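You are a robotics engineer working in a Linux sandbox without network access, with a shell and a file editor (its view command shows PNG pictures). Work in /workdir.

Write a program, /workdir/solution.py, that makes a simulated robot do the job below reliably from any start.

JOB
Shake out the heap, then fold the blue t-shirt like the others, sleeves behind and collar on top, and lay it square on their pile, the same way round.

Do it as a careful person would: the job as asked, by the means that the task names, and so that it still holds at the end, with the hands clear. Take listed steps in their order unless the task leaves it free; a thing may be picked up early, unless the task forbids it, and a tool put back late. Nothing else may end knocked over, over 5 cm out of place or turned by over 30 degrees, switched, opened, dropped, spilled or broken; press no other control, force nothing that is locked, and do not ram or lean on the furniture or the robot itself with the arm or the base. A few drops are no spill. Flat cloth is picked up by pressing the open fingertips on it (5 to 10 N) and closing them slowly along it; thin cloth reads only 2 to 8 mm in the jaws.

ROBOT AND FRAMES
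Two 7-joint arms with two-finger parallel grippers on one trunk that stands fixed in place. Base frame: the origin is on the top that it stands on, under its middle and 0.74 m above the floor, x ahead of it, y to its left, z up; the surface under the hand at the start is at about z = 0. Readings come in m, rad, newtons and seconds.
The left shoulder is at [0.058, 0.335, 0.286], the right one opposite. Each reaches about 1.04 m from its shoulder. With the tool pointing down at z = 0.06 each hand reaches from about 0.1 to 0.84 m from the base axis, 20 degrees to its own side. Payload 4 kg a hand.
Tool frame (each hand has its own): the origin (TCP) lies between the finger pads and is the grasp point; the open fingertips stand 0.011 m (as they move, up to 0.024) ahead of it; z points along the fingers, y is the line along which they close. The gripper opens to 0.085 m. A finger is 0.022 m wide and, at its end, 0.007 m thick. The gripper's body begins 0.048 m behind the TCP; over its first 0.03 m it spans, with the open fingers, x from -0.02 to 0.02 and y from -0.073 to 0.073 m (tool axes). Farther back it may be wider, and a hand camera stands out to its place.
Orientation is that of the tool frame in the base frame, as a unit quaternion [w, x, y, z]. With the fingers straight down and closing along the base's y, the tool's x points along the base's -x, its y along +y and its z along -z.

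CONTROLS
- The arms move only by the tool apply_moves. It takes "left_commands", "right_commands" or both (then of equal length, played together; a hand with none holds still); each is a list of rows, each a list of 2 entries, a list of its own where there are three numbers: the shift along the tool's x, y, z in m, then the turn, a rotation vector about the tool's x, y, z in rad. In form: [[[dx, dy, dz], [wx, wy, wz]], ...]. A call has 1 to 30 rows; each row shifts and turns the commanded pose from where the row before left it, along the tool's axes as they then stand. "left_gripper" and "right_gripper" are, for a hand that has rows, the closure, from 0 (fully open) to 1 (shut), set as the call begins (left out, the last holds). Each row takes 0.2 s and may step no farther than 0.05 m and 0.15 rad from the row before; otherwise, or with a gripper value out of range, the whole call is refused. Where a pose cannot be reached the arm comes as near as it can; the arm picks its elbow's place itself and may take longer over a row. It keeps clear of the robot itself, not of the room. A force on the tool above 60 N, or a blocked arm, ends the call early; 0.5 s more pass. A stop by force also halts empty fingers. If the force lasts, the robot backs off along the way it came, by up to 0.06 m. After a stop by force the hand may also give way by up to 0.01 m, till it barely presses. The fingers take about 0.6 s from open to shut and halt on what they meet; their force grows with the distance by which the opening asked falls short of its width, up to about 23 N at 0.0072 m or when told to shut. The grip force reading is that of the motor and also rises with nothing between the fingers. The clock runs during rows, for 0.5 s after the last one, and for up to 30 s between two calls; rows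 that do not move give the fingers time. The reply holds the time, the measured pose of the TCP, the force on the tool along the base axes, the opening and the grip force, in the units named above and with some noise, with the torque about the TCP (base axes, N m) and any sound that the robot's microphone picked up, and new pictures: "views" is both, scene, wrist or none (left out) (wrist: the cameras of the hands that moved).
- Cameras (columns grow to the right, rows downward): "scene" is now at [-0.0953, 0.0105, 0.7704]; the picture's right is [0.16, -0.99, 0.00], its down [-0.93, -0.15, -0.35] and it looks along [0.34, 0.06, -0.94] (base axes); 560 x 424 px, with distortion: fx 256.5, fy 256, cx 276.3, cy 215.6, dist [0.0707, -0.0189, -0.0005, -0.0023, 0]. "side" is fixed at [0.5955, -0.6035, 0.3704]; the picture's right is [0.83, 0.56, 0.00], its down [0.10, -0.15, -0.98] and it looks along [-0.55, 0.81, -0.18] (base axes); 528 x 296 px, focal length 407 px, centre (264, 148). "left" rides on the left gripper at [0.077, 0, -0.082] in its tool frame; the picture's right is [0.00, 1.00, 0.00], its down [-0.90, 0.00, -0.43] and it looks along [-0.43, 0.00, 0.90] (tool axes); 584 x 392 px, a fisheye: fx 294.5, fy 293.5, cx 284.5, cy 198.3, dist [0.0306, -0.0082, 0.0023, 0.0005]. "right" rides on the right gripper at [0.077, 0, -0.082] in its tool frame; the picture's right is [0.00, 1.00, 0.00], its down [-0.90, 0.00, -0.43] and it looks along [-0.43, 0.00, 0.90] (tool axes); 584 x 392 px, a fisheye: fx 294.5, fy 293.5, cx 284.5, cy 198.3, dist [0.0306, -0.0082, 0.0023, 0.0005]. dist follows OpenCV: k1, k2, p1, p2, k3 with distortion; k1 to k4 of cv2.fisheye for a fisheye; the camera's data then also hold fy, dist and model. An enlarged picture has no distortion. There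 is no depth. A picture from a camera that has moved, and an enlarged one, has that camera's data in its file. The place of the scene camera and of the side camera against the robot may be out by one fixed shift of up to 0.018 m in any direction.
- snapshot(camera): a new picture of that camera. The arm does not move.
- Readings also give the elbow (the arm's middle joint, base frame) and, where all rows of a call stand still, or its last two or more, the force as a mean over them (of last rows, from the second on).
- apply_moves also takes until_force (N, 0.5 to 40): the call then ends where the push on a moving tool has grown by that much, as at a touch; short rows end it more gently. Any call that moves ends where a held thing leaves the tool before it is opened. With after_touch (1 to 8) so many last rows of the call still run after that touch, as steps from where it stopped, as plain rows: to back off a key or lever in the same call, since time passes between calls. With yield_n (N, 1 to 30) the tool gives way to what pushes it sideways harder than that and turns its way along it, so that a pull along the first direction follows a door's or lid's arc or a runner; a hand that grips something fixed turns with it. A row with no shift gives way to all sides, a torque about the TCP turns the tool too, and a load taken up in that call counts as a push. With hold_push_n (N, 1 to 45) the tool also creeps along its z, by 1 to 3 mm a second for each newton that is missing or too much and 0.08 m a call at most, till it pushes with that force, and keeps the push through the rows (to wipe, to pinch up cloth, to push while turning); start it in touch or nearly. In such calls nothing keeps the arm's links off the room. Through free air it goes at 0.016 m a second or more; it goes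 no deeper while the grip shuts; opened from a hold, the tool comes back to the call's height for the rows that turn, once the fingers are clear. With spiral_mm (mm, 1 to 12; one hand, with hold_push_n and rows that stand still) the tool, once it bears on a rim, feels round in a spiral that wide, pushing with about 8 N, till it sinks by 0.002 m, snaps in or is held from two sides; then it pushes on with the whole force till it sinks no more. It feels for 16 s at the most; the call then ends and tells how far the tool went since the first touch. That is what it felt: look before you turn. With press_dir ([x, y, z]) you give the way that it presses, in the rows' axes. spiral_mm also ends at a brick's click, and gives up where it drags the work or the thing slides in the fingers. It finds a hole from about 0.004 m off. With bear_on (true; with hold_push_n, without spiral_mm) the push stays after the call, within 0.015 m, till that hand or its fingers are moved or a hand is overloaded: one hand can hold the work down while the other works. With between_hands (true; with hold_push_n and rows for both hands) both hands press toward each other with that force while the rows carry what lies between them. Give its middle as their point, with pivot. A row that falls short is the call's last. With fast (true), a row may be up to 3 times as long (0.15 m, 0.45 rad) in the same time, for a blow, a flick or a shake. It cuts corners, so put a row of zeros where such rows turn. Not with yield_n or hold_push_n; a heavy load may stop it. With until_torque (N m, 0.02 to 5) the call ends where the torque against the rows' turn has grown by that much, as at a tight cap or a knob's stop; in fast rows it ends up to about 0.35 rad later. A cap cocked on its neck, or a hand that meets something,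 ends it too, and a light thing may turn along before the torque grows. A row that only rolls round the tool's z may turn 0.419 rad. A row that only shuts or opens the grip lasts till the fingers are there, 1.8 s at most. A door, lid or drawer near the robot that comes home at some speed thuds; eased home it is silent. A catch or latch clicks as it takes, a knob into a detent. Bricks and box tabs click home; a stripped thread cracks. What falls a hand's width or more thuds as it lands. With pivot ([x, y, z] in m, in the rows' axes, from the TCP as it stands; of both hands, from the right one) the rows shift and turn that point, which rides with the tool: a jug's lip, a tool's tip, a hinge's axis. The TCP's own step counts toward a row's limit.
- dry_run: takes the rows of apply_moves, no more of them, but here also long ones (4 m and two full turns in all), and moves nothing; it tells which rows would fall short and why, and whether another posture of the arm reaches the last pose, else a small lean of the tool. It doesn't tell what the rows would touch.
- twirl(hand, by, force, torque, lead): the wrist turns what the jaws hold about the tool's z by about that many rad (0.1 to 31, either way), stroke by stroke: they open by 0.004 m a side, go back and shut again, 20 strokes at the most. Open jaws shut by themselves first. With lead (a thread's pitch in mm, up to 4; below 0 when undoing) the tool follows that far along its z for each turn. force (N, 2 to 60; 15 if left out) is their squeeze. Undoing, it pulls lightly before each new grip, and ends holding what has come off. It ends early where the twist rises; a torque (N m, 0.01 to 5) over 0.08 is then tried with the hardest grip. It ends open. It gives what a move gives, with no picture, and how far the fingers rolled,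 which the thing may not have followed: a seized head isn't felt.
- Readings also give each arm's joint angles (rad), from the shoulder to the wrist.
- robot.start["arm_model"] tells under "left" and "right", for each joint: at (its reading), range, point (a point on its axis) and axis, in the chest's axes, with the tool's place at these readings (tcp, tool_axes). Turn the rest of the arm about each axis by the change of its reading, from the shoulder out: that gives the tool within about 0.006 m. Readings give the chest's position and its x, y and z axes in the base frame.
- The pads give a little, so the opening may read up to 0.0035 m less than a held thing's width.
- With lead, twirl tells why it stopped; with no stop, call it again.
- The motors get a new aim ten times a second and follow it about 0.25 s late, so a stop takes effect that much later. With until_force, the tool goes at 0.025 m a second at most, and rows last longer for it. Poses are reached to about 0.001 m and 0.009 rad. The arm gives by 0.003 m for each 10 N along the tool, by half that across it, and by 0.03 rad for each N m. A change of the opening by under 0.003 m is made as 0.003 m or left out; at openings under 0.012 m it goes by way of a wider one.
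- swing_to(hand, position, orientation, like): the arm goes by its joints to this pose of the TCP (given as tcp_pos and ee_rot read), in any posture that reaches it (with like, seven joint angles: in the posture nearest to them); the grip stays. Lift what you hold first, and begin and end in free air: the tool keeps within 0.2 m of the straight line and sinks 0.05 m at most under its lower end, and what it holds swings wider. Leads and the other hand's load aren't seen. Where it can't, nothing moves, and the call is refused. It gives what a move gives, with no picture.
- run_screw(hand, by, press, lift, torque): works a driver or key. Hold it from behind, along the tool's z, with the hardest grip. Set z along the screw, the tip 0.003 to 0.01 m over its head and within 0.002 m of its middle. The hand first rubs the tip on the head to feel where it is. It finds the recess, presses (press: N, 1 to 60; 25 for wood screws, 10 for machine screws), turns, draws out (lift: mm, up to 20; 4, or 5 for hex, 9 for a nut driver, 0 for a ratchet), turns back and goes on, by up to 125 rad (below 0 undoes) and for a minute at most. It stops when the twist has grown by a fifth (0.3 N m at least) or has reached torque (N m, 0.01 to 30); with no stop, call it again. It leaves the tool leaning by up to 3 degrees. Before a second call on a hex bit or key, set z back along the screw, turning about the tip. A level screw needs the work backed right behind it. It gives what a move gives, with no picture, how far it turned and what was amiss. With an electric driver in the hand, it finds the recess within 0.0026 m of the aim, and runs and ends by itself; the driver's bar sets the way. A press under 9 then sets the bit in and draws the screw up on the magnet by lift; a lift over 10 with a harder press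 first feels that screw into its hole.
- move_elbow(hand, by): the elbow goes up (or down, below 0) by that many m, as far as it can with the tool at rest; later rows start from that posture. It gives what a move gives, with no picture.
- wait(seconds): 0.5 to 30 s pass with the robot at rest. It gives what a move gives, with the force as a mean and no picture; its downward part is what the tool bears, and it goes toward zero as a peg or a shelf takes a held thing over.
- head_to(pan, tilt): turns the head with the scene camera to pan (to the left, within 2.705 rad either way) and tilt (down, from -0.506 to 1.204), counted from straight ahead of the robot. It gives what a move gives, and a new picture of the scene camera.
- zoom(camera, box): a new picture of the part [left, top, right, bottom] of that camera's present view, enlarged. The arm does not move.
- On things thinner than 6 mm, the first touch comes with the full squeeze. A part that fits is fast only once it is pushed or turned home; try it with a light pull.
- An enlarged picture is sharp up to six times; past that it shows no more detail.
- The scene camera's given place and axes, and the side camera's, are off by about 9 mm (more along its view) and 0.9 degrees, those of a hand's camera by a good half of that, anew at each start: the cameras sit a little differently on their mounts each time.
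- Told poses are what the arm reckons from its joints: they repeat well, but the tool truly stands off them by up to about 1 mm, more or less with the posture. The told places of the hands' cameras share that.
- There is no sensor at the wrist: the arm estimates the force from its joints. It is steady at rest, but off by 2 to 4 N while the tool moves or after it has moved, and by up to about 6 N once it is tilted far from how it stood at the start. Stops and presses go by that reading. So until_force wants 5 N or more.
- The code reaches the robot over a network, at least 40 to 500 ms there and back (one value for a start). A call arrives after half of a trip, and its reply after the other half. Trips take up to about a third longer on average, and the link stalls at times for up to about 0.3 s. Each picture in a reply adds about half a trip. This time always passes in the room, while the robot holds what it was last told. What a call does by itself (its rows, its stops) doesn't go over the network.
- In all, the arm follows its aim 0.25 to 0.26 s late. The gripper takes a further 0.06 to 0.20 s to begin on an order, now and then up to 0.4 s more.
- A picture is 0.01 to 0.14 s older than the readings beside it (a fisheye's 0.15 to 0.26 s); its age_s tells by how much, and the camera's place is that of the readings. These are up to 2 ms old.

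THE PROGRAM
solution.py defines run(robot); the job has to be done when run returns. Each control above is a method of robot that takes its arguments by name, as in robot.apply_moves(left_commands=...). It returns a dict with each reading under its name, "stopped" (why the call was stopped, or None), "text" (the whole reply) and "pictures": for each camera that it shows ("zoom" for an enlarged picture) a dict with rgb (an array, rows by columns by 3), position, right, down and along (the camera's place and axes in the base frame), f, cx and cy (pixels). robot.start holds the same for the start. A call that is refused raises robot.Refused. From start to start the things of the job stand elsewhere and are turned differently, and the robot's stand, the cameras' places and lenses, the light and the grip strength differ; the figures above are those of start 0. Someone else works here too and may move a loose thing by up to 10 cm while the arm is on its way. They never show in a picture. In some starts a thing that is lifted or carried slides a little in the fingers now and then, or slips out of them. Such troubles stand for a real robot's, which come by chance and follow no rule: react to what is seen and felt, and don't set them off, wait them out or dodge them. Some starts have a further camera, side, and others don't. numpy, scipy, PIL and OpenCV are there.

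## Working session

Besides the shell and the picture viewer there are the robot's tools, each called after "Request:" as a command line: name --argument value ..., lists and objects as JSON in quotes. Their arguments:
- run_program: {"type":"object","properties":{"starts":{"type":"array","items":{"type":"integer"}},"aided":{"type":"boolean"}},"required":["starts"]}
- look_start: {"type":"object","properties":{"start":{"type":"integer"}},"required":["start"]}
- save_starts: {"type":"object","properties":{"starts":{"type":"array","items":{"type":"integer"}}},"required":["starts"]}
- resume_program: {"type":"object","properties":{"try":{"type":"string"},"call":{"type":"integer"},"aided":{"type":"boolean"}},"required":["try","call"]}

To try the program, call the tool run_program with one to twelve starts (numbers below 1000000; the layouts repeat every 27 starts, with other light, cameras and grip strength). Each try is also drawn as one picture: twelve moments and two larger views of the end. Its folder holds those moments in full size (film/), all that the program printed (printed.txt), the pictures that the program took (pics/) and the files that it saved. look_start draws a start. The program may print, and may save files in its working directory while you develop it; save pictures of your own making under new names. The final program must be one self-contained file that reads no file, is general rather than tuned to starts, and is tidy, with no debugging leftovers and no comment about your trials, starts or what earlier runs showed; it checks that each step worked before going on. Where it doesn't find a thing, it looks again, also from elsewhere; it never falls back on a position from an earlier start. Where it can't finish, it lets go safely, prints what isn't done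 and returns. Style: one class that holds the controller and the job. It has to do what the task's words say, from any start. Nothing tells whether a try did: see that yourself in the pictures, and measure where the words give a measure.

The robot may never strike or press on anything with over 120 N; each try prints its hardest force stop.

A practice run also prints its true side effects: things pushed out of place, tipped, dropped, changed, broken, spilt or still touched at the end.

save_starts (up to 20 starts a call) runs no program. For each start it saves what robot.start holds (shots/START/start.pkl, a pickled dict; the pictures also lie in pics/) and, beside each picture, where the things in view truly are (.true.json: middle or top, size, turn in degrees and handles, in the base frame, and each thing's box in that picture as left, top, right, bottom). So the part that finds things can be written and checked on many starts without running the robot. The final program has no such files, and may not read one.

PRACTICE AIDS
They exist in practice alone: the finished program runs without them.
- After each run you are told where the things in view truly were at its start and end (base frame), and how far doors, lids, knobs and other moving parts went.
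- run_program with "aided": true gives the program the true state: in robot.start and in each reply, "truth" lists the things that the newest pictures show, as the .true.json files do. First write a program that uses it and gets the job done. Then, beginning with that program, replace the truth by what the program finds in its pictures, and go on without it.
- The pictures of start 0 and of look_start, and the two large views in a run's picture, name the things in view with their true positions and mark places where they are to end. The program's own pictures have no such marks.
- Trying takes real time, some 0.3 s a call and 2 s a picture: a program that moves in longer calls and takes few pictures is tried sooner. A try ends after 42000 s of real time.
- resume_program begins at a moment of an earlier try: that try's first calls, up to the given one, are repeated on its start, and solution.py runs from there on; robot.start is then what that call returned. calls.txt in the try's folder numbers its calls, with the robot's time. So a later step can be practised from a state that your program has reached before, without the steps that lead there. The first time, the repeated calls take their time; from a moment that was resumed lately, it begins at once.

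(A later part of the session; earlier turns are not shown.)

```bash
cd /workdir/dev; ls; wc -l src/*; cat build.sh; cat src/a_head* src/b_motion*
```

```text
all2.sh
basins.pkl
basins.py
build.sh
cost.py
dbg.py
draw.py
e1.py
e2.py
e3.py
ed.py
geo.py
kin.py
layouts.py
lib0.py
lib1.py
load.py
looks.py
mock0.py
mock1.py
mock2.py
piles.py
probes.pkl
sheet.py
src
src_v1
src_v2
src_v3
src_v4
src_v5
src_v6
src_v7
src_v8
t_b2.py
t_bas.py
t_bas2.py
t_bas3.py
t_bas4.py
t_bas5.py
t_bench.py
t_c.py
t_cal.py
t_cal2.py
t_col.py
t_coll.py
t_ease.py
t_end.py
t_f.py
t_far.py
t_fk.py
t_flare.py
t_foot.py
t_hang.py
t_hang2.py
t_heap.py
t_hem.py
t_hemlog.py
t_null.py
t_outline.py
t_p100.py
t_pile.py
t_pk.py
t_plan.py
t_probe.py
t_probe2.py
t_roll.py
t_room.py
t_room2.py
t_room3.py
t_see.py
t_show.py
t_spots.py
t_st.py
t_st2.py
t_st3.py
t_stack.py
t_stack2.py
t_stack3.py
t_strip.py
t_track.py
t_trail.py
t_true.py
t_tuck.py
t_two.py
t_two2.py
t_v.py
v1.py
v2.py
v3.py
why.py
x1.py
x2.py
x3.py
x4.py
x5.py
  143 src/a_head.py
  308 src/b_motion.py
  329 src/c_see.py
   57 src/d_room.py
  264 src/e_cloth.py
  215 src/f_job.py
 1316 total
#!/bin/bash
cd /workdir/dev; cat src/[a-f]_*.py > /workdir/solution.py
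for n in "$@"; do cat $n >> /workdir/solution.py; done
"""Shakes out a heaped blue t-shirt, folds it like those on the pile and lays it on top of them."""
import itertools
from collections import Counter
from contextlib import suppress
from types import SimpleNamespace

import cv2
import numpy as np
from scipy.ndimage import map_coordinates
from scipy.optimize import least_squares, minimize
from scipy.spatial.transform import Rotation

HANDS = ("left", "right")
SIDE = {"left": 1, "right": -1}

# The robot: link lengths, and balls (x, y, z, radius) that stand for its shape.
UPPER_ARM, FOREARM, WRIST_TO_TCP, TCP_TO_TIP, FULL_GAP = 0.4208, 0.3143, 0.3095, 0.024, 0.085
HAND_BALLS = np.array([
    [0, 0.015, 0.008, 0.014], [0, -0.015, 0.008, 0.014], [0, 0.024, -0.03, 0.018], [0, -0.024, -0.03, 0.018],
    [0, 0.036, -0.068, 0.026], [0, -0.036, -0.068, 0.026], [0, 0, -0.115, 0.042], [0.077, 0, -0.092, 0.034],
    [0.055, 0, -0.16, 0.04], [0, 0, -0.18, 0.046], [0, 0, -0.245, 0.046], [0, 0, -0.31, 0.052]])
UPPER_ARM_BALLS = np.array([[0.32, 0, 0, 0.066], [0.24, 0, 0, 0.068], [0.16, 0.015, 0, 0.072], [0.08, 0.01, 0, 0.068],
                            [0, 0.03, 0, 0.072], [0, -0.015, 0, 0.08]])
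ARM_RADII = np.r_[HAND_BALLS[:, 3], 0.045, 0.045, 0.05, 0.055, UPPER_ARM_BALLS[:, 3]]
JOINT_MARGINS = np.array([[0.12, 0.1, 0.12, 0.35, 0.15, 0.12, 0.15], [-0.12, -0.1, -0.12, -0.08, -0.15, -0.12, -0.15]]).T
STEEPEST_LEAN = 0.95
MAST_BALLS = np.array(
    [[0, 0, 0.02, 0.05], [0, 0, 0.07, 0.045], [0.055, 0, 0.095, 0.035], [-0.055, 0, 0.095, 0.035], [-0.09, 0, 0.8, 0.095]]
    + [[-0.17 * (z - 0.1), 0, z, 0.037 - 0.03 * z] for z in np.arange(0.15, 0.73, 0.05)])
PARK = {hand: np.array([0.33, 0.54 * SIDE[hand]]) for hand in HANDS}
PARK_HEIGHT, HANG_HEIGHT, FETCH_HEIGHT = 0.23, 0.47, 0.38
PASSAGE = ((0.17, 0.14), (0, 0.165))
HANDIEST = np.array([0.42, 0.04])
FRONT_VIEW = dict(pan=0.0, tilt=1.05)

# How far a waypoint lets the tool stray: in yaw, in lean and from level fingertips (rad), and from its place (m).
FREE, LOOSE, HANG, CARRY = (1.0, 0.6, 9, 0), (0.7, 0.45, 9, 0), (0.45, 0.6, 9, 0.012), (0.3, 0.45, 9, 0)
PLACE, PINCH, FIXED, ROAM = (0.12, 0.25, 9, 0), (0.12, 0.35, 0.01, 0), (0.004, 0.004, 9, 0), (1.5, 0.6, 9, 0.025)
THREAD, TRAIL, LEAVE = (0.25, 0.6, 9, 0.04), (0.15, 0.6, 9, 0.006), (0.2, 0.25, 9, 0.012)

# The things. A t-shirt's outline is given as (along, across), from the middle of its hem.
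BASIN_HALF, BASIN_HEIGHT = np.array([0.1475, 0.1125]), 0.085
BASIN_SEARCH = (np.array([0.55, 0.0]), 0.3)
HEAP_HEIGHT, PILE_HEIGHT, COLLAR_RISE = 0.115, 0.04, 0.012
PILE_HALF, PILE_TOLERANCE = np.array([0.1145, 0.0945]), 0.025
MOST_STEPS = 26
HALF_OUTLINE = np.array([[0, 0.154], [0.24, 0.158], [0.25, 0.195], [0.305, 0.215], [0.38, 0.165], [0.415, 0.068], [0.43, 0.05], [0.416, 0.02]])
OUTLINE = np.vstack([HALF_OUTLINE, HALF_OUTLINE[::-1] * [1, -1]])
SHIRT_LENGTH, HEM_WIDTH = OUTLINE[:, 0].max(), 2 * OUTLINE[0, 1]
PRINT_AT = np.array([0.273, 0])
HALF_HUNG = np.array([[-0.02, 0.23], [0.04, 0.23], [0.1, 0.16], [0.31, 0.155]])
HUNG_OUTLINE = np.vstack([HALF_HUNG, HALF_HUNG[::-1] * [1, -1]])
SHIRT_AREA = cv2.contourArea(OUTLINE.astype(np.float32))
STATIONS = np.arange(0.05, 0.38, 0.02)
CELL = 0.003


class Unfinished(Exception):
    """The job cannot be carried on."""


class Setback(Exception):
    """A step went wrong, so the shirt has to be looked at afresh."""


class Blocked(Setback):
    """A step cannot be done with the shirt where it lies."""


def unit(angle):
    return np.stack([np.cos(angle), np.sin(angle)], -1)


def bearing(vector):
    return np.arctan2(vector[..., 1], vector[..., 0])


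def length(vector):
    return np.linalg.norm(vector, axis=-1)


def wrap(angle):
    return (angle + np.pi) % (2 * np.pi) - np.pi


def turned(points, angle):
    """Plane points turned about the origin."""
    x, y = np.moveaxis(np.asarray(points, float), -1, 0)
    return np.stack([x * np.cos(angle) - y * np.sin(angle), x * np.sin(angle) + y * np.cos(angle)], -1)


def lifted(places, height):
    return np.concatenate([places, np.full_like(places[..., :1], height)], -1)


def box(centre, angle, half, height=0.0):
    return SimpleNamespace(centre=np.array(centre, float), angle=angle, half=np.array(half, float), height=height)


def local(frame, points):
    return turned(points - frame.centre, -frame.angle)


def placed(frame, points):
    return frame.centre + turned(points, frame.angle)


def box_distance(shape, points):
    """Distance of plane points from a rectangle, negative inside it."""
    over = np.abs(local(shape, points)) - shape.half
    return length(np.maximum(over, 0)) + np.minimum(over.max(-1), 0)


def box_corners(shape):
    return placed(shape, shape.half * [[1, 1], [-1, 1], [-1, -1], [1, -1]])


def along_edges(polygon, count):
    """So many evenly spaced points round a polygon."""
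    ring = np.vstack([polygon, polygon[:1]])
    run = np.r_[0, np.cumsum(length(np.diff(ring, axis=0)))]
    at = np.linspace(0, run[-1], count, endpoint=False)
    return np.stack([np.interp(at, run, ring[:, 0]), np.interp(at, run, ring[:, 1])], -1)


def waypoint(place, height, yaw, freedom, lean=(0, 0), firmness=0):
    """A place for the fingertips. The jaws close across the yaw. The lean is the level part of the way from the fingertips
    to the wrist; the firmness tells how strictly it holds along the yaw."""
    return np.r_[place, height, yaw, lean, freedom, firmness]


class ShirtFolder:
    def __init__(self, robot):
        self.robot, self.state = robot, robot.start
        self.model = {hand: SimpleNamespace(**{key: np.array(value) for key, value in model.items()})
                      for hand, model in robot.start["arm_model"].items() if hand in HANDS}
        self.chest = np.array(robot.start["chest position"])
        self.shoulder = {hand: self.chest + np.r_[model.point[0, :2], model.point[1, 2]] for hand, model in self.model.items()}
        columns = [[*self.shoulder[hand][:2], z, 0.05 + 0.04 * z] for hand in HANDS for z in np.linspace(0.04, 0.29, 5)]
        self.body = np.vstack([MAST_BALLS, columns])
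        self.mount = {camera: np.zeros(9) for camera in ("scene",) + HANDS}
        self.view = self.table = self.basin = self.basin_way = self.pile = None
        self.tucked, self.failures, self.chance = None, Counter(), np.random.default_rng(0)

    # ---- Planning: the fingertips' way is given, the arms' postures along it are chosen ----

    def azimuth(self, hand, place):
        return bearing(np.asarray(place)[..., :2] - self.shoulder[hand][:2])

    def posture(self, hand, joints):
        """The tool's pose at these joint angles, the joints' axes, and balls that stand for the arm."""
        model = self.model[hand]
        turns = Rotation.from_rotvec(((joints - model.at)[..., None] * model.axis).reshape(-1, 3)).as_matrix()
        frame, place = np.broadcast_to(np.eye(3), (*joints.shape[:-1], 3, 3)), self.chest
        points, hinges = [], []
        for turn, link, axis in zip(np.moveaxis(turns.reshape(*joints.shape, 3, 3), -3, 0),
                                    np.diff(model.point, axis=0, prepend=0), model.axis):
            place = place + frame @ link
            points.append(place), hinges.append(frame @ axis)
            frame = frame @ turn
        tcp, axes = place + frame @ (model.tcp - model.point[6]), frame @ model.tool_axes.T
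        balls = [tcp[..., None, :] + HAND_BALLS[:, :3] @ np.swapaxes(axes, -1, -2),
                 points[5][..., None, :] + np.linspace(0.25, 1, 4)[:, None] * (points[3] - points[5])[..., None, :],
                 points[1][..., None, :] + UPPER_ARM_BALLS[:, :2] @ np.stack([(points[3] - points[1]) / UPPER_ARM, hinges[1]], -2)]
        return SimpleNamespace(joints=joints, tcp=tcp, axes=axes, points=np.stack(points, -2), hinges=np.stack(hinges, -2),
                               balls=np.concatenate(balls, -2))

    def elbow_up(self, hand, route):
        """Rough joint angles along a route, with the tool upright and the arm in front of the mast."""
        arm = route[:, :3] + (0, 0, WRIST_TO_TCP + TCP_TO_TIP) - self.shoulder[hand]
        azimuth, radius = np.unwrap(bearing(arm)), np.maximum(length(arm[:, :2]), 0.26)
        behind = (SIDE[hand] * route[route[:, 0] < 0.1, 1].sum() < 0) & (SIDE[hand] * azimuth < -1.48)
        azimuth[behind], radius[behind] = -1.75 * SIDE[hand], 0.53
        chord = np.minimum(np.hypot(radius, arm[:, 2]), 0.68)
        pitch = np.arctan2(radius, arm[:, 2]) - np.arccos((UPPER_ARM ** 2 + chord ** 2 - FOREARM ** 2) / (2 * UPPER_ARM * chord))
        bend = np.arccos((chord ** 2 - UPPER_ARM ** 2 - FOREARM ** 2) / (2 * UPPER_ARM * FOREARM))
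        spin, zero = np.sign(self.model[hand].axis[0, 2]), 0 * pitch
        return np.stack([spin * azimuth, pitch, zero, bend, zero, np.pi - pitch - bend, spin * (route[:, 3] - azimuth - np.pi)], -1)

    @staticmethod
    def overlap(balls, radii, others, other_radii):
        """How far each ball comes too near to the nearest of the others."""
        squares = (balls ** 2).sum(-1)[..., None] + (others ** 2).sum(-1)[..., None, :] - 2 * balls @ np.swapaxes(others, -1, -2)
        return np.maximum(0.012 + radii - (np.sqrt(np.abs(squares)) - other_radii).min(-1), 0) / 0.004

    @staticmethod
    def headroom(balls, things):
        """How far each ball of an arm is from the things and, unless it stands for a finger, from the table."""
        gaps = [np.maximum(box_distance(thing, balls[..., :2]), balls[..., 2] - thing.height) for thing in things]
        return np.min(gaps + [balls[..., 2] + np.where(np.arange(len(ARM_RADII)) < 4, 1, 0.008)], 0) - ARM_RADII

    def strain(self, hand, arm, route, things):
        """What speaks against an arm's postures along a route, as residuals for each waypoint."""
        _, jaws, down = np.moveaxis(arm.axes, -1, 0)
        limits, tilt = self.model[hand].range + JOINT_MARGINS, down + np.c_[route[:, 4:6], np.sqrt(1 - length(route[:, 4:6]) ** 2)]
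        excess = np.concatenate([
            (np.abs(arm.joints - limits.mean(1)) - np.ptp(limits, axis=1) / 2) / 0.04,
            (0.6 - np.hypot(arm.joints[..., [1, 5]], np.cos(arm.joints[..., [2, 4]]))) / 0.08,
            (0.016 - self.headroom(arm.balls, things)) / 0.004, (down[..., 2:] + np.cos(STEEPEST_LEAN)) / 0.04], -1)
        return np.concatenate([
            (arm.tcp + TCP_TO_TIP * down - route[:, :3]) / (0.003 + route[:, 9:10] * (1, 1, 0.3)),
            tilt / route[:, 7:8], (tilt[..., :2] * unit(route[:, 3])).sum(-1, keepdims=True) * route[:, 10:],
            wrap(bearing(jaws) - np.pi / 2 - route[:, 3])[..., None] / route[:, 6:7], jaws[..., 2:] / route[:, 8:9],
            arm.joints[..., [4, 6]] / 6, np.maximum(excess, 0),
            self.overlap(arm.balls[..., :18, :], ARM_RADII[:18], self.body[:, :3], self.body[:, 3]),
            self.overlap(arm.balls[..., :10, :], ARM_RADII[:10], arm.balls[..., 16:, :], ARM_RADII[16:])], -1)

    def draft(self, routes, onward=False, handicap=0):
        """A rough plan, with more waypoints between the given ones. Onward ones start from the arms' present postures."""
        keys = [0]
        for step in np.abs(np.diff(np.array(list(routes.values())), axis=1)).max(0):
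            keys.append(keys[-1] + int(max(length(step[:3]) / 0.11, step[3] / 0.7)) + 1)
        plan = SimpleNamespace(hands=tuple(routes), keys=keys, onward=onward, handicap=handicap, routes={}, arms={})
        for hand, route in routes.items():
            route, column = np.array(route), self.shoulder[hand][:2]
            table = np.c_[route, np.minimum(length(route[:, :2] - column), 0.3), route[:, 6] == FREE[0]]
            *dense, least, free = (np.interp(np.arange(keys[-1] + 1), keys, entry) for entry in table.T)
            plan.routes[hand] = dense = np.transpose(dense)
            dense[:, :2] += (np.maximum(least - length(dense[:, :2] - column), 0) * (free > 0))[:, None] * unit(self.azimuth(hand, dense))
            joints = self.elbow_up(hand, dense)
            if onward:
                joints[:, 1] *= np.sign(np.cos(self.joints(hand)[2]))
                joints += self.joints(hand) - joints[0]
            plan.arms[hand] = self.posture(hand, joints)
        return plan

    def refine(self, plan, things, rounds):
        """Fits a plan's joint angles to its routes by damped Gauss-Newton steps.

        The arms follow rows with the least joint motion, so swinging an elbow round under a still tool is costly here."""
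        joints = np.hstack([plan.arms[hand].joints for hand in plan.hands])
        count, width = joints.shape
        parts = {hand: slice(7 * index, 7 * index + 7) for index, hand in enumerate(plan.hands)}
        idle = [self.posture(hand, self.joints(hand)).balls for hand in HANDS if hand not in parts]
        nudges, index = np.vstack([np.zeros(width), 1e-4 * np.eye(width)])[:, None], np.arange(count)

        def judge(candidate):
            arms = {hand: self.posture(hand, (candidate + nudges)[..., part]) for hand, part in parts.items()}
            one, other = [arm.balls for arm in arms.values()] + idle
            misses = [arm.tcp + TCP_TO_TIP * arm.axes[..., 2] - plan.routes[hand][:, :3] for hand, arm in arms.items()]
            terms = np.concatenate([self.strain(hand, arm, plan.routes[hand], things) for hand, arm in arms.items()]
                                   + [(misses[0] - misses[-1]) / 0.007, self.overlap(one, ARM_RADII, other, ARM_RADII)], -1)
            stiffness = np.tile(np.eye(width) / 0.5 ** 2, (count - 1, 1, 1))
            for hand, arm in arms.items():
                points, hinges = ((entry[0, 1:] + entry[0, :-1]) / 2 for entry in (arm.points, arm.hinges))
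                swing = np.linalg.svd(np.concatenate([np.cross(hinges, points), hinges], -1))[0][..., -1] / 0.04
                stiffness[:, parts[hand], parts[hand]] += swing[:, None] * swing[..., None]
            steps = np.diff(candidate, axis=0)
            pulls = np.einsum("nij,nj->ni", stiffness, steps)
            return (terms[0] ** 2).sum() + (pulls * steps).sum(), terms, stiffness, pulls

        best, damping = judge(joints), 100.0
        for _ in range(rounds):
            cost, terms, stiffness, pulls = best
            slopes = (terms[1:] - terms[0]) / 1e-4
            normal = np.zeros((count, width, count, width))
            normal[index, :, index] = np.einsum("inm,jnm->nij", slopes, slopes) + damping * np.eye(width)
            normal[0, :, 0] += 1e9 * plan.onward * np.eye(width)
            for first, second in itertools.product((0, 1), repeat=2):
                normal[index[:-1] + first, :, index[:-1] + second] += stiffness * (-1) ** (first + second)
            gradient = np.einsum("inm,nm->ni", slopes, terms[0]) - np.diff(pulls, axis=0, prepend=0, append=0)
            step = np.linalg.solve(normal.reshape(joints.size, -1), -gradient.ravel()).reshape(joints.shape)
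            step /= np.maximum(np.abs(step).max(1, keepdims=True) / 0.25, 1)
            trial = judge(joints + step)
            steps = np.diff(joints + step, axis=0)
            gain = cost - (trial[1][0] ** 2).sum() - np.einsum("ni,nij,nj", steps, stiffness, steps)
            if gain > 0:
                joints, best = joints + step, trial
            damping *= 1 / 3 if gain > 0 else 5
            if 0 < gain < 0.003 * cost and damping < 10 or damping > 1e6:
                break
        plan.cost, plan.strain, plan.terms, plan.clear = best[0], (best[1][0] ** 2).sum(-1).max(), best[1][0], True
        for hand, part in parts.items():
            plan.arms[hand] = arm = self.posture(hand, joints[:, part])
            miss = (plan.routes[hand][:, :3] - TCP_TO_TIP * arm.axes[..., 2] - arm.tcp) * (plan.routes[hand][:, 9:10] == 0)
            arm.tcp = arm.tcp + miss
            plan.clear &= length(miss).max() < 0.02 and self.headroom(arm.balls + miss[:, None], things).min() > 0.004
        return plan

    def easiest(self, drafts, things):
        """The best of some drafts, refined. After failures, the less easy ones get their chance."""
        for plan in drafts:
            plan.handicap += 30 * self.failures.total() * self.chance.random()
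        for rounds, kept in ((12, 5), (40, 2), (80, 1)):
            drafts = sorted((self.refine(plan, things, rounds) for plan in drafts), key=lambda plan: plan.cost + plan.handicap)[:kept]
        return drafts[0]

    def parked(self, hand, near=None):
        """The waypoint off to the side, with the wrist rolled as it is at the waypoint near."""
        roll = 0 if near is None else np.clip(near[3] - self.azimuth(hand, near) - np.pi, -2.6, 2.6)
        return waypoint(PARK[hand], PARK_HEIGHT, self.azimuth(hand, PARK[hand]) + np.pi + roll, FREE)

    def drafts(self, choices, back=True, flip=np.pi):
        """Drafts from the parking places along each choice of routes, for all flips of the yaws that the wrists allow."""
        found = []
        for routes in choices:
            variants = []
            for hand, route in routes.items():
                route = np.array(route)
                roll = self.elbow_up(hand, route)[route[:, 6] < LOOSE[0], 6] * np.sign(self.model[hand].axis[0, 2])
                turns = [turn for turn in flip * np.arange(-6, 7) if np.abs(roll + turn).max() < 3.6]
                flipped = [route + turn * np.eye(route.shape[1])[3] for turn in turns or [-flip * np.round(roll.mean() / flip)]]
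                variants.append([[self.parked(hand, r[0]), *r] + [self.parked(hand, r[-1])] * back for r in flipped])
            found += [self.draft(dict(zip(routes, variant))) for variant in itertools.product(*variants)]
        return found

    @staticmethod
    def with_return(plan, *stretches):
        """A plan that goes on backward through some stretches of its own, each given by two waypoints."""
        back = [index for first, last in stretches for index in range(plan.keys[first], plan.keys[last] - 1, -1)]
        order = [*range(plan.keys[-1] + 1), *back]
        plan.keys = [position for position, index in enumerate(order) if index in plan.keys]
        plan.arms = {hand: SimpleNamespace(**{name: values[order] for name, values in vars(arm).items()})
                     for hand, arm in plan.arms.items()}
        return plan

    # ---- Moving ----

    def call(self, control, **arguments):
        try:
            reply = getattr(self.robot, control)(**arguments)
        except self.robot.Refused as refusal:
            self.state = self.robot.wait(seconds=0.5)
            raise Blocked(f"{control} was refused: {refusal}") from refusal
        if "left_tcp_pos" in reply:
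            self.state = reply
        return reply

    def joints(self, hand):
        return np.array(self.state[hand + "_joint angles"])

    def pose(self, hand):
        return np.array(self.state[hand + "_tcp_pos"]), Rotation.from_quat(np.roll(self.state[hand + "_ee_rot"], -1))

    def here(self, hand):
        """The hand's present pose as a waypoint."""
        tcp, rotation = self.pose(hand)
        _, jaws, down = rotation.as_matrix().T
        usual = self.azimuth(hand, tcp) + np.pi + np.sign(self.model[hand].axis[0, 2]) * self.joints(hand)[4::2].sum()
        tip = tcp + TCP_TO_TIP * down
        return waypoint(tip[:2], tip[2], usual + wrap(bearing(jaws) - np.pi / 2 - usual), CARRY, -down[:2])

    def rows(self, poses, step):
        """Rows from where the hands stand through poses, a list of (TCP, rotation) for each hand."""
        rows = {hand: [] for hand in poses}
        last = {hand: self.pose(hand) for hand in poses}
        for goals in zip(*poses.values()):
            moves = {hand: (goal[0] - last[hand][0], (last[hand][1].inv() * goal[1]).as_rotvec())
                     for hand, goal in zip(poses, goals)}
            count = int(max(max(length(shift) / step, length(turn) / max(3 * step, 0.1)) for shift, turn in moves.values())) + 1
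            for hand, goal in zip(poses, goals):
                shift, turn = moves[hand]
                frames = last[hand][1] * Rotation.from_rotvec(np.arange(count)[:, None] / count * turn)
                rows[hand] += [[row.tolist(), (turn / count).tolist()] for row in frames.inv().apply(shift / count)]
                last[hand] = goal
        return rows

    def move(self, poses, step=0.049, gap=None, rest=0, **options):
        """Moves through poses after some rows of rest; gap sets the jaws as the move begins. A load goes in short stages."""
        rows = self.rows(poses, step)
        rows = {hand: [[[0, 0, 0], [0, 0, 0]]] * rest + rows[hand] for hand in rows}
        if gap is not None:
            options.update({hand + "_gripper": max(1 - gap / FULL_GAP, 0) for hand in rows})
        count, loaded = len(next(iter(rows.values()))), min(self.state[hand + "_finger_gap"] for hand in rows) < 0.012
        stage = 8 if "until_force" in options else 10 if loaded else 30
        for part in np.array_split(np.arange(count), -(-count // stage)):
            reply = self.call("apply_moves", **{hand + "_commands": [rows[hand][i] for i in part] for hand in rows}, **options)
            if reply["stopped"] or "out of reach" in reply["text"]:
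                break
        return reply

    def shifted(self, shifts):
        """Poses for moves of the hands, by lists of shifts from where they stand."""
        return {hand: [(self.pose(hand)[0] + shift, self.pose(hand)[1]) for shift in shifts[hand]] for hand in shifts}

    @staticmethod
    def stretch_of(plan, first, last):
        """A plan's poses from its waypoint first to its waypoint last, forward or backward, without the first."""
        sense = 1 if last > first else -1
        span = range(plan.keys[first] + sense, plan.keys[last] + sense, sense)
        return {hand: [(arm.tcp[i], Rotation.from_matrix(arm.axes[i])) for i in span] for hand, arm in plan.arms.items()}

    def travel(self, poses, **options):
        """Moves through poses to the last one, even if something slips from the jaws or an arm lags on the way."""
        for _ in range(3):
            reply = self.move(poses, **options)
            gaps = self.nearest(poses)
            if gaps[-1] < 0.015 and not reply["stopped"]:
                return reply
            if reply["stopped"] and "left the tool" not in reply["stopped"]:
                break
            poses = {hand: poses[hand][min(gaps.argmin() + 1, len(gaps) - 1):] for hand in poses}
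        raise Blocked(reply["stopped"] or "an arm fell short")

    def follow(self, plan, first, last, **options):
        return self.travel(self.stretch_of(plan, first, last), **options)

    def nearest(self, poses):
        """How far the hands are from each of some poses."""
        return np.max([length([tcp for tcp, _ in poses[hand]] - self.pose(hand)[0]) for hand in poses], 0)

    def retrace(self, plan, first, last):
        """Goes back to a plan's waypoint first, from wherever the hands stand on the way to its waypoint last."""
        poses = self.stretch_of(plan, last, first)
        nearest = self.nearest(poses).argmin()
        self.travel({hand: poses[hand][nearest:] for hand in poses}, step=0.035)

    def withdraw(self, plan, first):
        """Takes the empty hands along the rest of a plan. If an arm sticks, they go on by their joints, stage by stage."""
        last = len(plan.keys) - 1
        try:
            self.follow(plan, first, last)
        except Blocked:
            reached = plan.keys[first] + 1 + self.nearest(self.stretch_of(plan, first, last)).argmin()
            for index, hand in itertools.product([key for key in plan.keys if key >= reached], plan.hands):
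                with suppress(Blocked):
                    self.swing(hand, plan.arms[hand], index)
            self.park()

    def swing(self, hand, arm, index=0):
        """Takes an arm by its joints to one of its planned postures."""
        orientation = np.roll(Rotation.from_matrix(arm.axes[index]).as_quat(), 1)
        return self.call("swing_to", hand=hand, position=arm.tcp[index].tolist(), orientation=orientation.tolist(),
                         like=arm.joints[index].tolist())

    def set_out(self, plan, **options):
        """Takes the parked hands to a plan's first waypoint."""
        if not plan.clear:
            raise Blocked("there is no room for the hands")
        for hand, arm in plan.arms.items():
            self.swing(hand, arm)
        return self.follow(plan, 0, 1, **options)

    def park(self):
        """Lets go, lifts the hands clear and takes them aside, if need be by way of a place in front."""
        def away():
            return sorted((hand for hand in HANDS if length(self.pose(hand)[0][:2] - PARK[hand]) > 0.03),
                          key=lambda hand: -SIDE[hand] * self.pose(hand)[0][1])

        for hand in away():
            rise = max(0.2 - self.pose(hand)[0][2], 0)
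            self.move(self.shifted({hand: [(0, 0, rise)]}), gap=max(self.state[hand + "_finger_gap"], 0.03), rest=1)
        for via in (None, None, (0.15, 0.1), (0.4, 0.1), (0.4, 0.3)):
            for hand in away():
                goal = self.parked(hand, self.here(hand))
                stops = [goal] if via is None else [waypoint(np.multiply(via, (1, SIDE[hand])), 0.3, np.pi, FREE), goal]
                for stop in stops:
                    with suppress(Blocked):
                        self.swing(hand, self.posture(hand, self.elbow_up(hand, stop[None])))
        if away():
            raise Unfinished("an arm is stuck")
```

```bash
cd /workdir/dev; cat src/e_cloth*
```

```text
    # ---- Handling cloth ----

    @staticmethod
    def approach(place, yaw, gap, floor=0.0):
        """Three waypoints down to the cloth. Open fingers are shorter than shut ones."""
        return [waypoint(place, floor + 0.15, yaw, CARRY), waypoint(place, floor + 0.04, yaw, PINCH),
                waypoint(place, floor + 0.009 - 0.013 * (gap / FULL_GAP) ** 2, yaw, PINCH)]

    def set_down(self, place, yaw, ahead, lean=0.0, floor=0.0):
        """Three waypoints that tip the held pleat over ahead, and draw the fingers out from under it."""
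        return [waypoint(place, floor + 0.012, yaw, PLACE, lean * ahead),
                waypoint(place + self.WIPE * ahead, floor + self.WIPE_RISE, yaw, LEAVE, lean * ahead),
                waypoint(place + self.WIPE * ahead, 0.13, yaw, HANG, lean * ahead / 2)]

    def holding(self, hands):
        return all(self.state[hand + "_finger_gap"] > 0.0012 for hand in hands)

    def pinch(self, plan, shirt, gap, sweeps, at=1):
        """Follows a plan down the approach at that waypoint, presses, and shuts the jaws while they sweep along the cloth."""
        self.set_out(plan, gap=gap)
        if at > 1:
            self.follow(plan, 1, at)
        if self.has_moved(self.blue, shirt.overview, self.follow(plan, at, at + 1, views="scene")["pictures"]["scene"]):
            raise Setback("the shirt has been moved")
        self.follow(plan, at + 1, at + 2, step=0.02)
        still, press = {hand: [] for hand in plan.hands}, dict(hold_push_n=7)
        for _ in range(4):
            self.move(still, rest=3, **press)
            if all(self.state[hand + "_force"][2] > 3.5 for hand in plan.hands):
                break
        shares = np.array([[0.34], [0.67], [1], [1]])
        self.move(self.shifted({hand: shares * np.r_[sweep, 0] for hand, sweep in zip(plan.hands, sweeps)}), gap=0, **press)
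        if not self.holding(plan.hands):
            self.move(still, rest=2, **press)
        self.check_hold(plan.hands)

    def check_hold(self, hands):
        if not self.holding(hands):
            raise Setback("the cloth is not in the jaws")

    def let_go(self, plan, at, gap=0.02):
        """Opens the jaws at the waypoint where a set_down begins, and follows the plan to its end."""
        with suppress(Blocked):
            self.follow(plan, at, at + 1, step=0.015, gap=gap, rest=2)
        self.withdraw(plan, at + 1)

    # ---- Shaking out ----

    def far_ends(self, shirt, aslant):
        """Grips at the two ends of the shirt's longest extent, or of the longest that lies well aslant to it."""
        chords = (shirt.rim[::2, None] - shirt.rim[::2]).reshape(-1, 2)
        longest = bearing(chords[length(chords).argmax()])
        if aslant:
            longest = bearing(chords[(length(chords) * (np.abs(np.sin(bearing(chords) - longest)) > 0.55)).argmax()])
        frame = box(shirt.points.mean(0), longest, (0, 0))
        for _ in range(1 if aslant else 2):
            along, across = local(frame, shirt.points).T
            ends = placed(frame, [[end - sense * self.HEAP_INSET, across[sense * (end - along) < 0.014].mean()]
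                                  for sense, end in ((1, along.max()), (-1, along.min()))])
            frame.angle = bearing(ends[0] - ends[1])
        return ends

    def hem_corners(self, shirt, frame):
        rim, grips = local(frame, shirt.rim), []
        for side in (1, -1):
            corner = rim[(rim @ (-1, side) - 10 * np.maximum(length(rim - OUTLINE[0] * (1, side)) - 0.05, 0)).argmax()]
            grips.append(corner + (self.HEM_INSET, -side * (self.HEM_GAP / 2 - self.HEM_OUT)))
        return placed(frame, grips)

    def hanging_plan(self, grips, gap, sweep, freedom, roll):
        """A plan that lifts the shirt by two places; with no roll the jaws close across the line between them."""
        span, choices = length(grips[0] - grips[1]) - 2 * sweep, []
        for pair in (grips, grips[::-1]):
            line = bearing(pair[0] - pair[1])
            turn = wrap(np.pi / 2 - line)
            if abs(turn) < 1.9:
                yaws = {hand: line + roll + np.pi * (hand == "left") for hand in HANDS}
                choices.append({hand: self.approach(grip, yaws[hand], gap) + [
                    waypoint(grip - SIDE[hand] * sweep * unit(line), 0.12, yaws[hand], CARRY),
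                    waypoint(self.middle + (0, SIDE[hand] * span / 2), HANG_HEIGHT, yaws[hand] + turn, freedom, (0, 0.15 * SIDE[hand]))]
                    for hand, grip in zip(HANDS, pair)})
        return self.easiest(self.drafts(choices, back=False, flip=2 * np.pi if freedom is LOOSE and not roll else np.pi), [self.basin])

    def hang_up(self, shirt, grips, gap, sweep, freedom, roll):
        """Lifts the shirt by two places, draws it taut and shakes it."""
        span, plan = length(grips[0] - grips[1]) - 2 * sweep, self.hanging_plan(grips, gap, sweep, freedom, roll)
        if not plan.clear:
            plan = self.hanging_plan(grips, gap, sweep, freedom, np.pi / 2 - roll)
        self.pinch(plan, shirt, gap, [route[plan.keys[4], :2] - route[plan.keys[3], :2] for route in plan.routes.values()])
        self.follow(plan, 3, 5)
        if self.holding(HANDS):
            self.move(self.shifted({hand: [(0, SIDE[hand] * (0.5 - span) / 2, 0)] for hand in HANDS}), step=0.01, until_force=6)
        strokes = np.array([(0, 0, 0), *self.SHAKE * 2, (0, 0, 0), (0, 0, 0), (0, 0, 0)])
        self.travel(self.shifted({hand: strokes - (0, SIDE[hand] * self.SLACK, 0) for hand in HANDS}), step=0.145, fast=True)

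    def front_shows(self, by_hem):
        """Whether the hanging shirt turns its front to the robot. A print that hangs upside down may be on a flap of its back."""
        middle = np.mean([self.here(hand)[:3] for hand in HANDS], 0)
        places = np.stack(np.meshgrid(np.arange(-0.11, 0.11, CELL), np.arange(-0.46, -0.1 if by_hem else 0.045, CELL)), -1)
        points = middle + np.concatenate([0 * places[..., :1], places], -1)
        colours, _ = self.sample(self.picture("scene", points.reshape(-1, 3)), points)
        emblem, wings = self.find_print(colours, self.hull(self.blob(self.blue(colours))), places)
        return emblem is not None and (by_hem or wings is None or wings[1] > emblem[1])

    def lay_out(self, spots, depth, freedom):
        """Trails the hanging shirt down on the best of the spots: (handicap, held edge's place, its way, turn of the hands)."""
        now = {hand: self.here(hand) for hand in HANDS}
        span, drafts = length(now["left"][:2] - now["right"][:2]), []
        for handicap, place, ahead, turn in sorted(spots, key=lambda spot: spot[0])[:5]:
            routes = {}
            for hand in HANDS:
                offset, yaw = (0, SIDE[hand] * span / 2), now[hand][3] + turn
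                end, first = place + turned(offset, turn), place - (depth + self.DRAG) * ahead
                route = [now[hand]] + [
                    waypoint(now[hand][:2] - offset + share * (first - now[hand][:2] + offset) + turned(offset, share * turn),
                             HANG_HEIGHT + share * (depth + 0.04 - HANG_HEIGHT), now[hand][3] + share * turn, freedom)
                    for share in (1 / 3, 2 / 3, 1)]
                route += [waypoint(end - (depth + self.DRAG - 0.03) * ahead, depth - 0.02, yaw, freedom),
                          waypoint(end - 0.045 * ahead, 0.035, yaw, CARRY, 0.8 * self.LEAN * ahead), *self.set_down(end, yaw, ahead, self.LEAN)]
                routes[hand] = route + [self.parked(hand, route[-1])]
            drafts.append(self.draft(routes, True, handicap))
        plan = self.easiest(drafts, [self.basin])
        self.follow(plan, 0, 6)
        self.let_go(plan, 6)

    def shake_roughly(self, shirt, grips, depth):
        """Shakes the shirt by any two places, and lays it so that its hem is likely to be free and face up."""
        self.tucked = None
        angles = np.radians(np.arange(-172.5, 180, 15))
        spots = self.spots(np.where(HUNG_OUTLINE > 0.3, depth, HUNG_OUTLINE), angles[np.abs(np.sin(angles)) < 0.8], self.basin)
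        self.hang_up(shirt, grips, self.HEAP_GAP, self.HEAP_SWEEP, LOOSE, 0)
        front = np.pi * self.front_shows(by_hem=False)
        self.lay_out([(handicap, place, -unit(angle), wrap(angle - front)) for handicap, place, angle in spots
                      if np.cos(angle - front) > 0], depth, LOOSE)

    def shake_by_ends(self, shirt, aslant):
        self.shake_roughly(shirt, self.far_ends(shirt, aslant), 0.31)

    def shake_by_shoulders(self, shirt, frame):
        rim = local(frame, shirt.rim)
        corners = placed(frame, [rim[(rim @ (1, side)).argmax()] for side in (1, -1)])
        grips = np.array([shirt.points[length(shirt.points - corner) < 0.03].mean(0) for corner in corners])
        self.shake_roughly(shirt, grips, np.clip(local(frame, grips)[:, 0].max(), 0.31, 0.39))

    def shake_by_hem(self, shirt, frame):
        """Ends with the shirt face up, and with its collar pointing a way from which the hands can turn it to the pile."""
        self.hang_up(shirt, self.hem_corners(shirt, frame), self.HEM_GAP, self.HEM_SWEEP, CARRY, np.pi / 2)
        front = np.pi * self.front_shows(by_hem=True)
        self.lay_out([(handicap, place, -unit(angle), wrap(angle - front)) for handicap, place, angle in self.flat_spots
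                      if abs(wrap(angle - front)) < 2], SHIRT_LENGTH - 0.02, CARRY)
        self.tucked = set()

    # ---- Folding ----

    def tuck(self, shirt, frame):
        """Lifts the shirt by the ends of a crease till a side hangs free, and lays it back with that side trailing under."""
        side = frame.spread[0]
        crease = self.CREASE + self.ROLL
        if len(frame.spread) == 1:
            crease += np.clip(self.CREASE - np.median(self.flank(shirt, frame, -side)), -0.005, 0.005)
        line = box(placed(frame, (0, side * (crease + self.TAPER * SHIRT_LENGTH / 2))), frame.angle - side * self.TAPER, (0, 0))
        along, across = local(line, shirt.points).T
        on_line = along[np.abs(across + side * 0.004) < CELL]
        ends = placed(line, [(on_line.min() + self.TUCK_INSET, 0), (on_line.max() - self.TUCK_INSET, 0)])
        inward, height = unit(line.angle - side * np.pi / 2), np.clip((side * across).max() + self.TUCK_CLEAR, 0.08, 0.15)
        gap, yaw, routes = self.TUCK_GAP, line.angle, []
        for grip, sense in zip(ends, (-1, 1)):
            held = grip + gap / 2 * inward + sense * self.TAUT * unit(line.angle)
            arc = [(0.8 * height, height, 0), (height + self.OVERSHOOT, height - 0.01, 0), (0.04, 0.035, 0.8)]
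            routes.append(self.approach(grip, yaw, gap)
                          + [waypoint(held + way * inward, up, yaw, CARRY, -lean * self.TUCK_LEAN * inward) for way, up, lean in arc]
                          + self.set_down(held + self.TUCK_END * inward, yaw, -inward, self.TUCK_LEAN))
        choices = [dict(zip(HANDS, pair)) for pair in (routes, routes[::-1]) if pair[0][0][1] > pair[1][0][1] - 0.12]
        plan = self.easiest(self.drafts(choices), [self.basin])
        self.pinch(plan, shirt, gap, [gap / 2 * inward] * 2)
        self.tucked.add(side)
        self.follow(plan, 3, 5, step=self.TUCK_STEP)
        self.follow(plan, 5, 7, step=self.TUCK_STEP)
        self.let_go(plan, 7)

    def way_to_pile(self, start, facing):
        """Places and facings for the hanging shirt, between the mast and the left arm's column to the pile's collar end."""
        goal = placed(self.pile, (self.pile.half[0] + self.RUN_UP, 0))
        stops = [(*start, facing), (*PASSAGE[0], 1.05), (*PASSAGE[1], 1.2), (*goal, self.pile.angle)]
        if goal[1] > 0.33:
            stops.insert(3, (-0.17, 0.29, (self.pile.angle + 0.9) / 2))
        return np.vstack([np.linspace(one, other, int(abs(one[2] - other[2]) / 0.5) + 2)[1:] for one, other in zip(stops, stops[1:])])

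    def stacking_plan(self, middle, angle, half):
        """A plan for both hands from the strip's middle to the pile, and back by the same way; also its last waypoint of the carry."""
        drop, ahead = self.FOLDED_LENGTH - self.FOLD_GAP / 2, -unit(self.pile.angle)
        top, end = middle + 0.9 * drop * unit(angle), placed(self.pile, (self.FOLD_END + self.FOLD_GAP / 2 - self.pile.half[0], 0))
        way = self.way_to_pile(top, angle)
        first_yaw, yaw, last_yaw = np.array([min(angle, 1.2), angle, self.pile.angle]) + np.pi / 2
        trailed = [waypoint(way[-1, :2] + share * (end - way[-1, :2]), PILE_HEIGHT + height, last_yaw, CARRY if share else TRAIL,
                            self.FOLD_LEAN * ahead) for share, height in self.TRAILING]
        # Each stage: its waypoints, how much farther out the hands stand, their share of the toe-in, and how firmly it is kept.
        stages = [([waypoint(middle, 0.19, first_yaw, HANG)], 0.06, 0, 0),
                  (self.approach(middle, yaw, self.FOLD_GAP, 0.002), 0, 0, (0, 30, 30)),
                  ([waypoint(top, height, yaw, TRAIL) for height in (drop + 0.02, self.CARRY_HEIGHT)], self.FOLD_TAUT, 1, (30, 15)),
                  ([waypoint(stop[:2], self.CARRY_HEIGHT, stop[2] + np.pi / 2, THREAD) for stop in way], self.FOLD_TAUT, 1, 10),
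                  (trailed, self.FOLD_TAUT, self.TOES[:5], (14, 14, 14, 14, 10)),
                  (self.set_down(end, last_yaw, ahead, self.FOLD_LEAN, PILE_HEIGHT + self.FOLD_FLOOR), self.FOLD_TAUT, self.TOES[5], (10, 10, 0))]
        route = np.vstack([stage[0] for stage in stages])
        spread, toe, route[:, 10] = np.hstack([[np.broadcast_to(entry, len(points)) for entry in rest] for points, *rest in stages])
        outward, toe, choices = unit(route[:, 3]), self.TOE_IN * toe, []
        for inward, skew in itertools.product((None, *HANDS), self.SKEWS):
            splay = max((self.HAND_SPACING[bool(inward)] - 2 * half) / 0.28, 0)
            choices.append({hand: route.copy() for hand in HANDS})
            for hand, own in choices[-1].items():
                own[:, :2] += SIDE[hand] * (half + spread - self.FOLD_GAP / 4 * toe)[:, None] * outward
                own[:, 4:6] += (SIDE[hand] * (splay + toe)[:, None] - skew) * outward
                own[:, 3] += np.pi * ((hand == "left") == (hand == inward))
        plan, over = self.easiest(self.drafts(choices, back=False, flip=2 * np.pi), [self.basin, self.pile]), 6 + len(way)
        return self.with_return(plan, (over + 4, 5), (2, 0)), over

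    def stack(self, shirt, frame):
        """Lifts the strip by its middle, so that it hangs in half, and trails it over the pile with the collar half on top."""
        self.locate_pile()
        self.turn_head(FRONT_VIEW)
        left, right = (np.polyfit(STATIONS, side * self.flank(shirt, frame, side), 1) for side in (1, -1))
        slope, offset = (left + right) / 2
        frame = box(placed(frame, (0, offset)), frame.angle + slope, (0, 0))
        fold = local(frame, shirt.rim)[:, 0].max() - self.FOLDED_LENGTH
        plan, over = self.stacking_plan(placed(frame, (fold, 0)), frame.angle, np.polyval(left - right, fold) / 2 - self.FOLD_INSET)
        self.pinch(plan, shirt, self.FOLD_GAP, [self.FOLD_SWEEP * self.FOLD_GAP * unit(frame.angle)] * 2, at=2)
        try:
            for first, last, step in ((4, 6, 0.03), (6, over, 0.035), (over, over + 6, 0.025)):
                self.check_hold(HANDS)
                self.follow(plan, first, last, step=step)
        except Setback:
            self.retrace(plan, 5, over + 6)
            raise
        self.let_go(plan, over + 6, self.FOLD_OPEN)

    def fetch(self, shirt):
        """Brings the shirt back to the middle of the table with one hand, from the pile or from where it has fallen."""
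        self.tucked = None
        grip, choices = shirt.points[self.outside(shirt, shirt.points).argmin()], []
        stops = np.array([self.middle] + [stop for stop in (*PASSAGE, (-0.17, 0.29)) if stop[0] > grip[0] - 0.06] + [grip])
        for hand in HANDS:
            yaws = np.unwrap(self.azimuth(hand, stops)) + np.pi
            way = [waypoint(stop, FETCH_HEIGHT, yaw, ROAM) for stop, yaw in zip(stops, yaws)]
            down = self.approach(grip, yaws[-1], self.HEAP_GAP, PILE_HEIGHT * (box_distance(self.pile, grip) < 0.02))
            choices.append({hand: [*way, *down, down[0], *way[::-1], waypoint(self.middle, 0.1, yaws[0], LOOSE), way[0]]})
        plan, at = self.easiest(self.drafts(choices, flip=np.pi / 2), [self.basin]), len(stops) + 1
        try:
            self.pinch(plan, shirt, self.HEAP_GAP, [(self.HEAP_SWEEP, 0)], at)
        except Setback:
            self.retrace(plan, 0, at + 2)
            raise
        self.follow(plan, at + 2, len(plan.keys) - 3, step=0.035)
        self.let_go(plan, len(plan.keys) - 3, self.HEAP_GAP)

    HEAP_INSET, HEAP_GAP, HEM_GAP, HEM_OUT, HEM_INSET = 0.015, 0.04, 0.034, 0.004, 0.017
    HEAP_SWEEP, HEM_SWEEP = 0.003, 0.011
    LEAN, WIPE, WIPE_RISE, DRAG, SLACK = 0.2, 0.03, 0.025, 0.06, 0.009
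    SHAKE = [(0.09, 0, -0.03), (0, 0, 0.015)]
    TAPER, CREASE, ROLL, TUCK_GAP, TUCK_INSET, TUCK_CLEAR, TUCK_LEAN, TUCK_END, TUCK_STEP, OVERSHOOT, TAUT = 0.01, 0.087, 0.005, 0.036, 0.016, 0.005, 0.48, 0.0, 0.025, 0.028, 0.002
    FOLDED_LENGTH, FOLD_INSET, FOLD_GAP, FOLD_SWEEP, FOLD_END, FOLD_LEAN, FOLD_FLOOR, FOLD_OPEN, FOLD_TAUT = 0.228, 0.026, 0.06, 0.5, -0.009, 0.48, 0.006, 0.03, 0.003
    CARRY_HEIGHT, RUN_UP, TOE_IN, TOES = 0.27, -0.006, 0.25, (1, 1, 1, 1, 0.8, 0.6)
    TRAILING = ((0, 0.196), (0.35, 0.16), (0.6, 0.12), (0.77, 0.08), (0.9, 0.04))
    SKEWS, HAND_SPACING = (0, 0.14), (0.125, 0.158)
```

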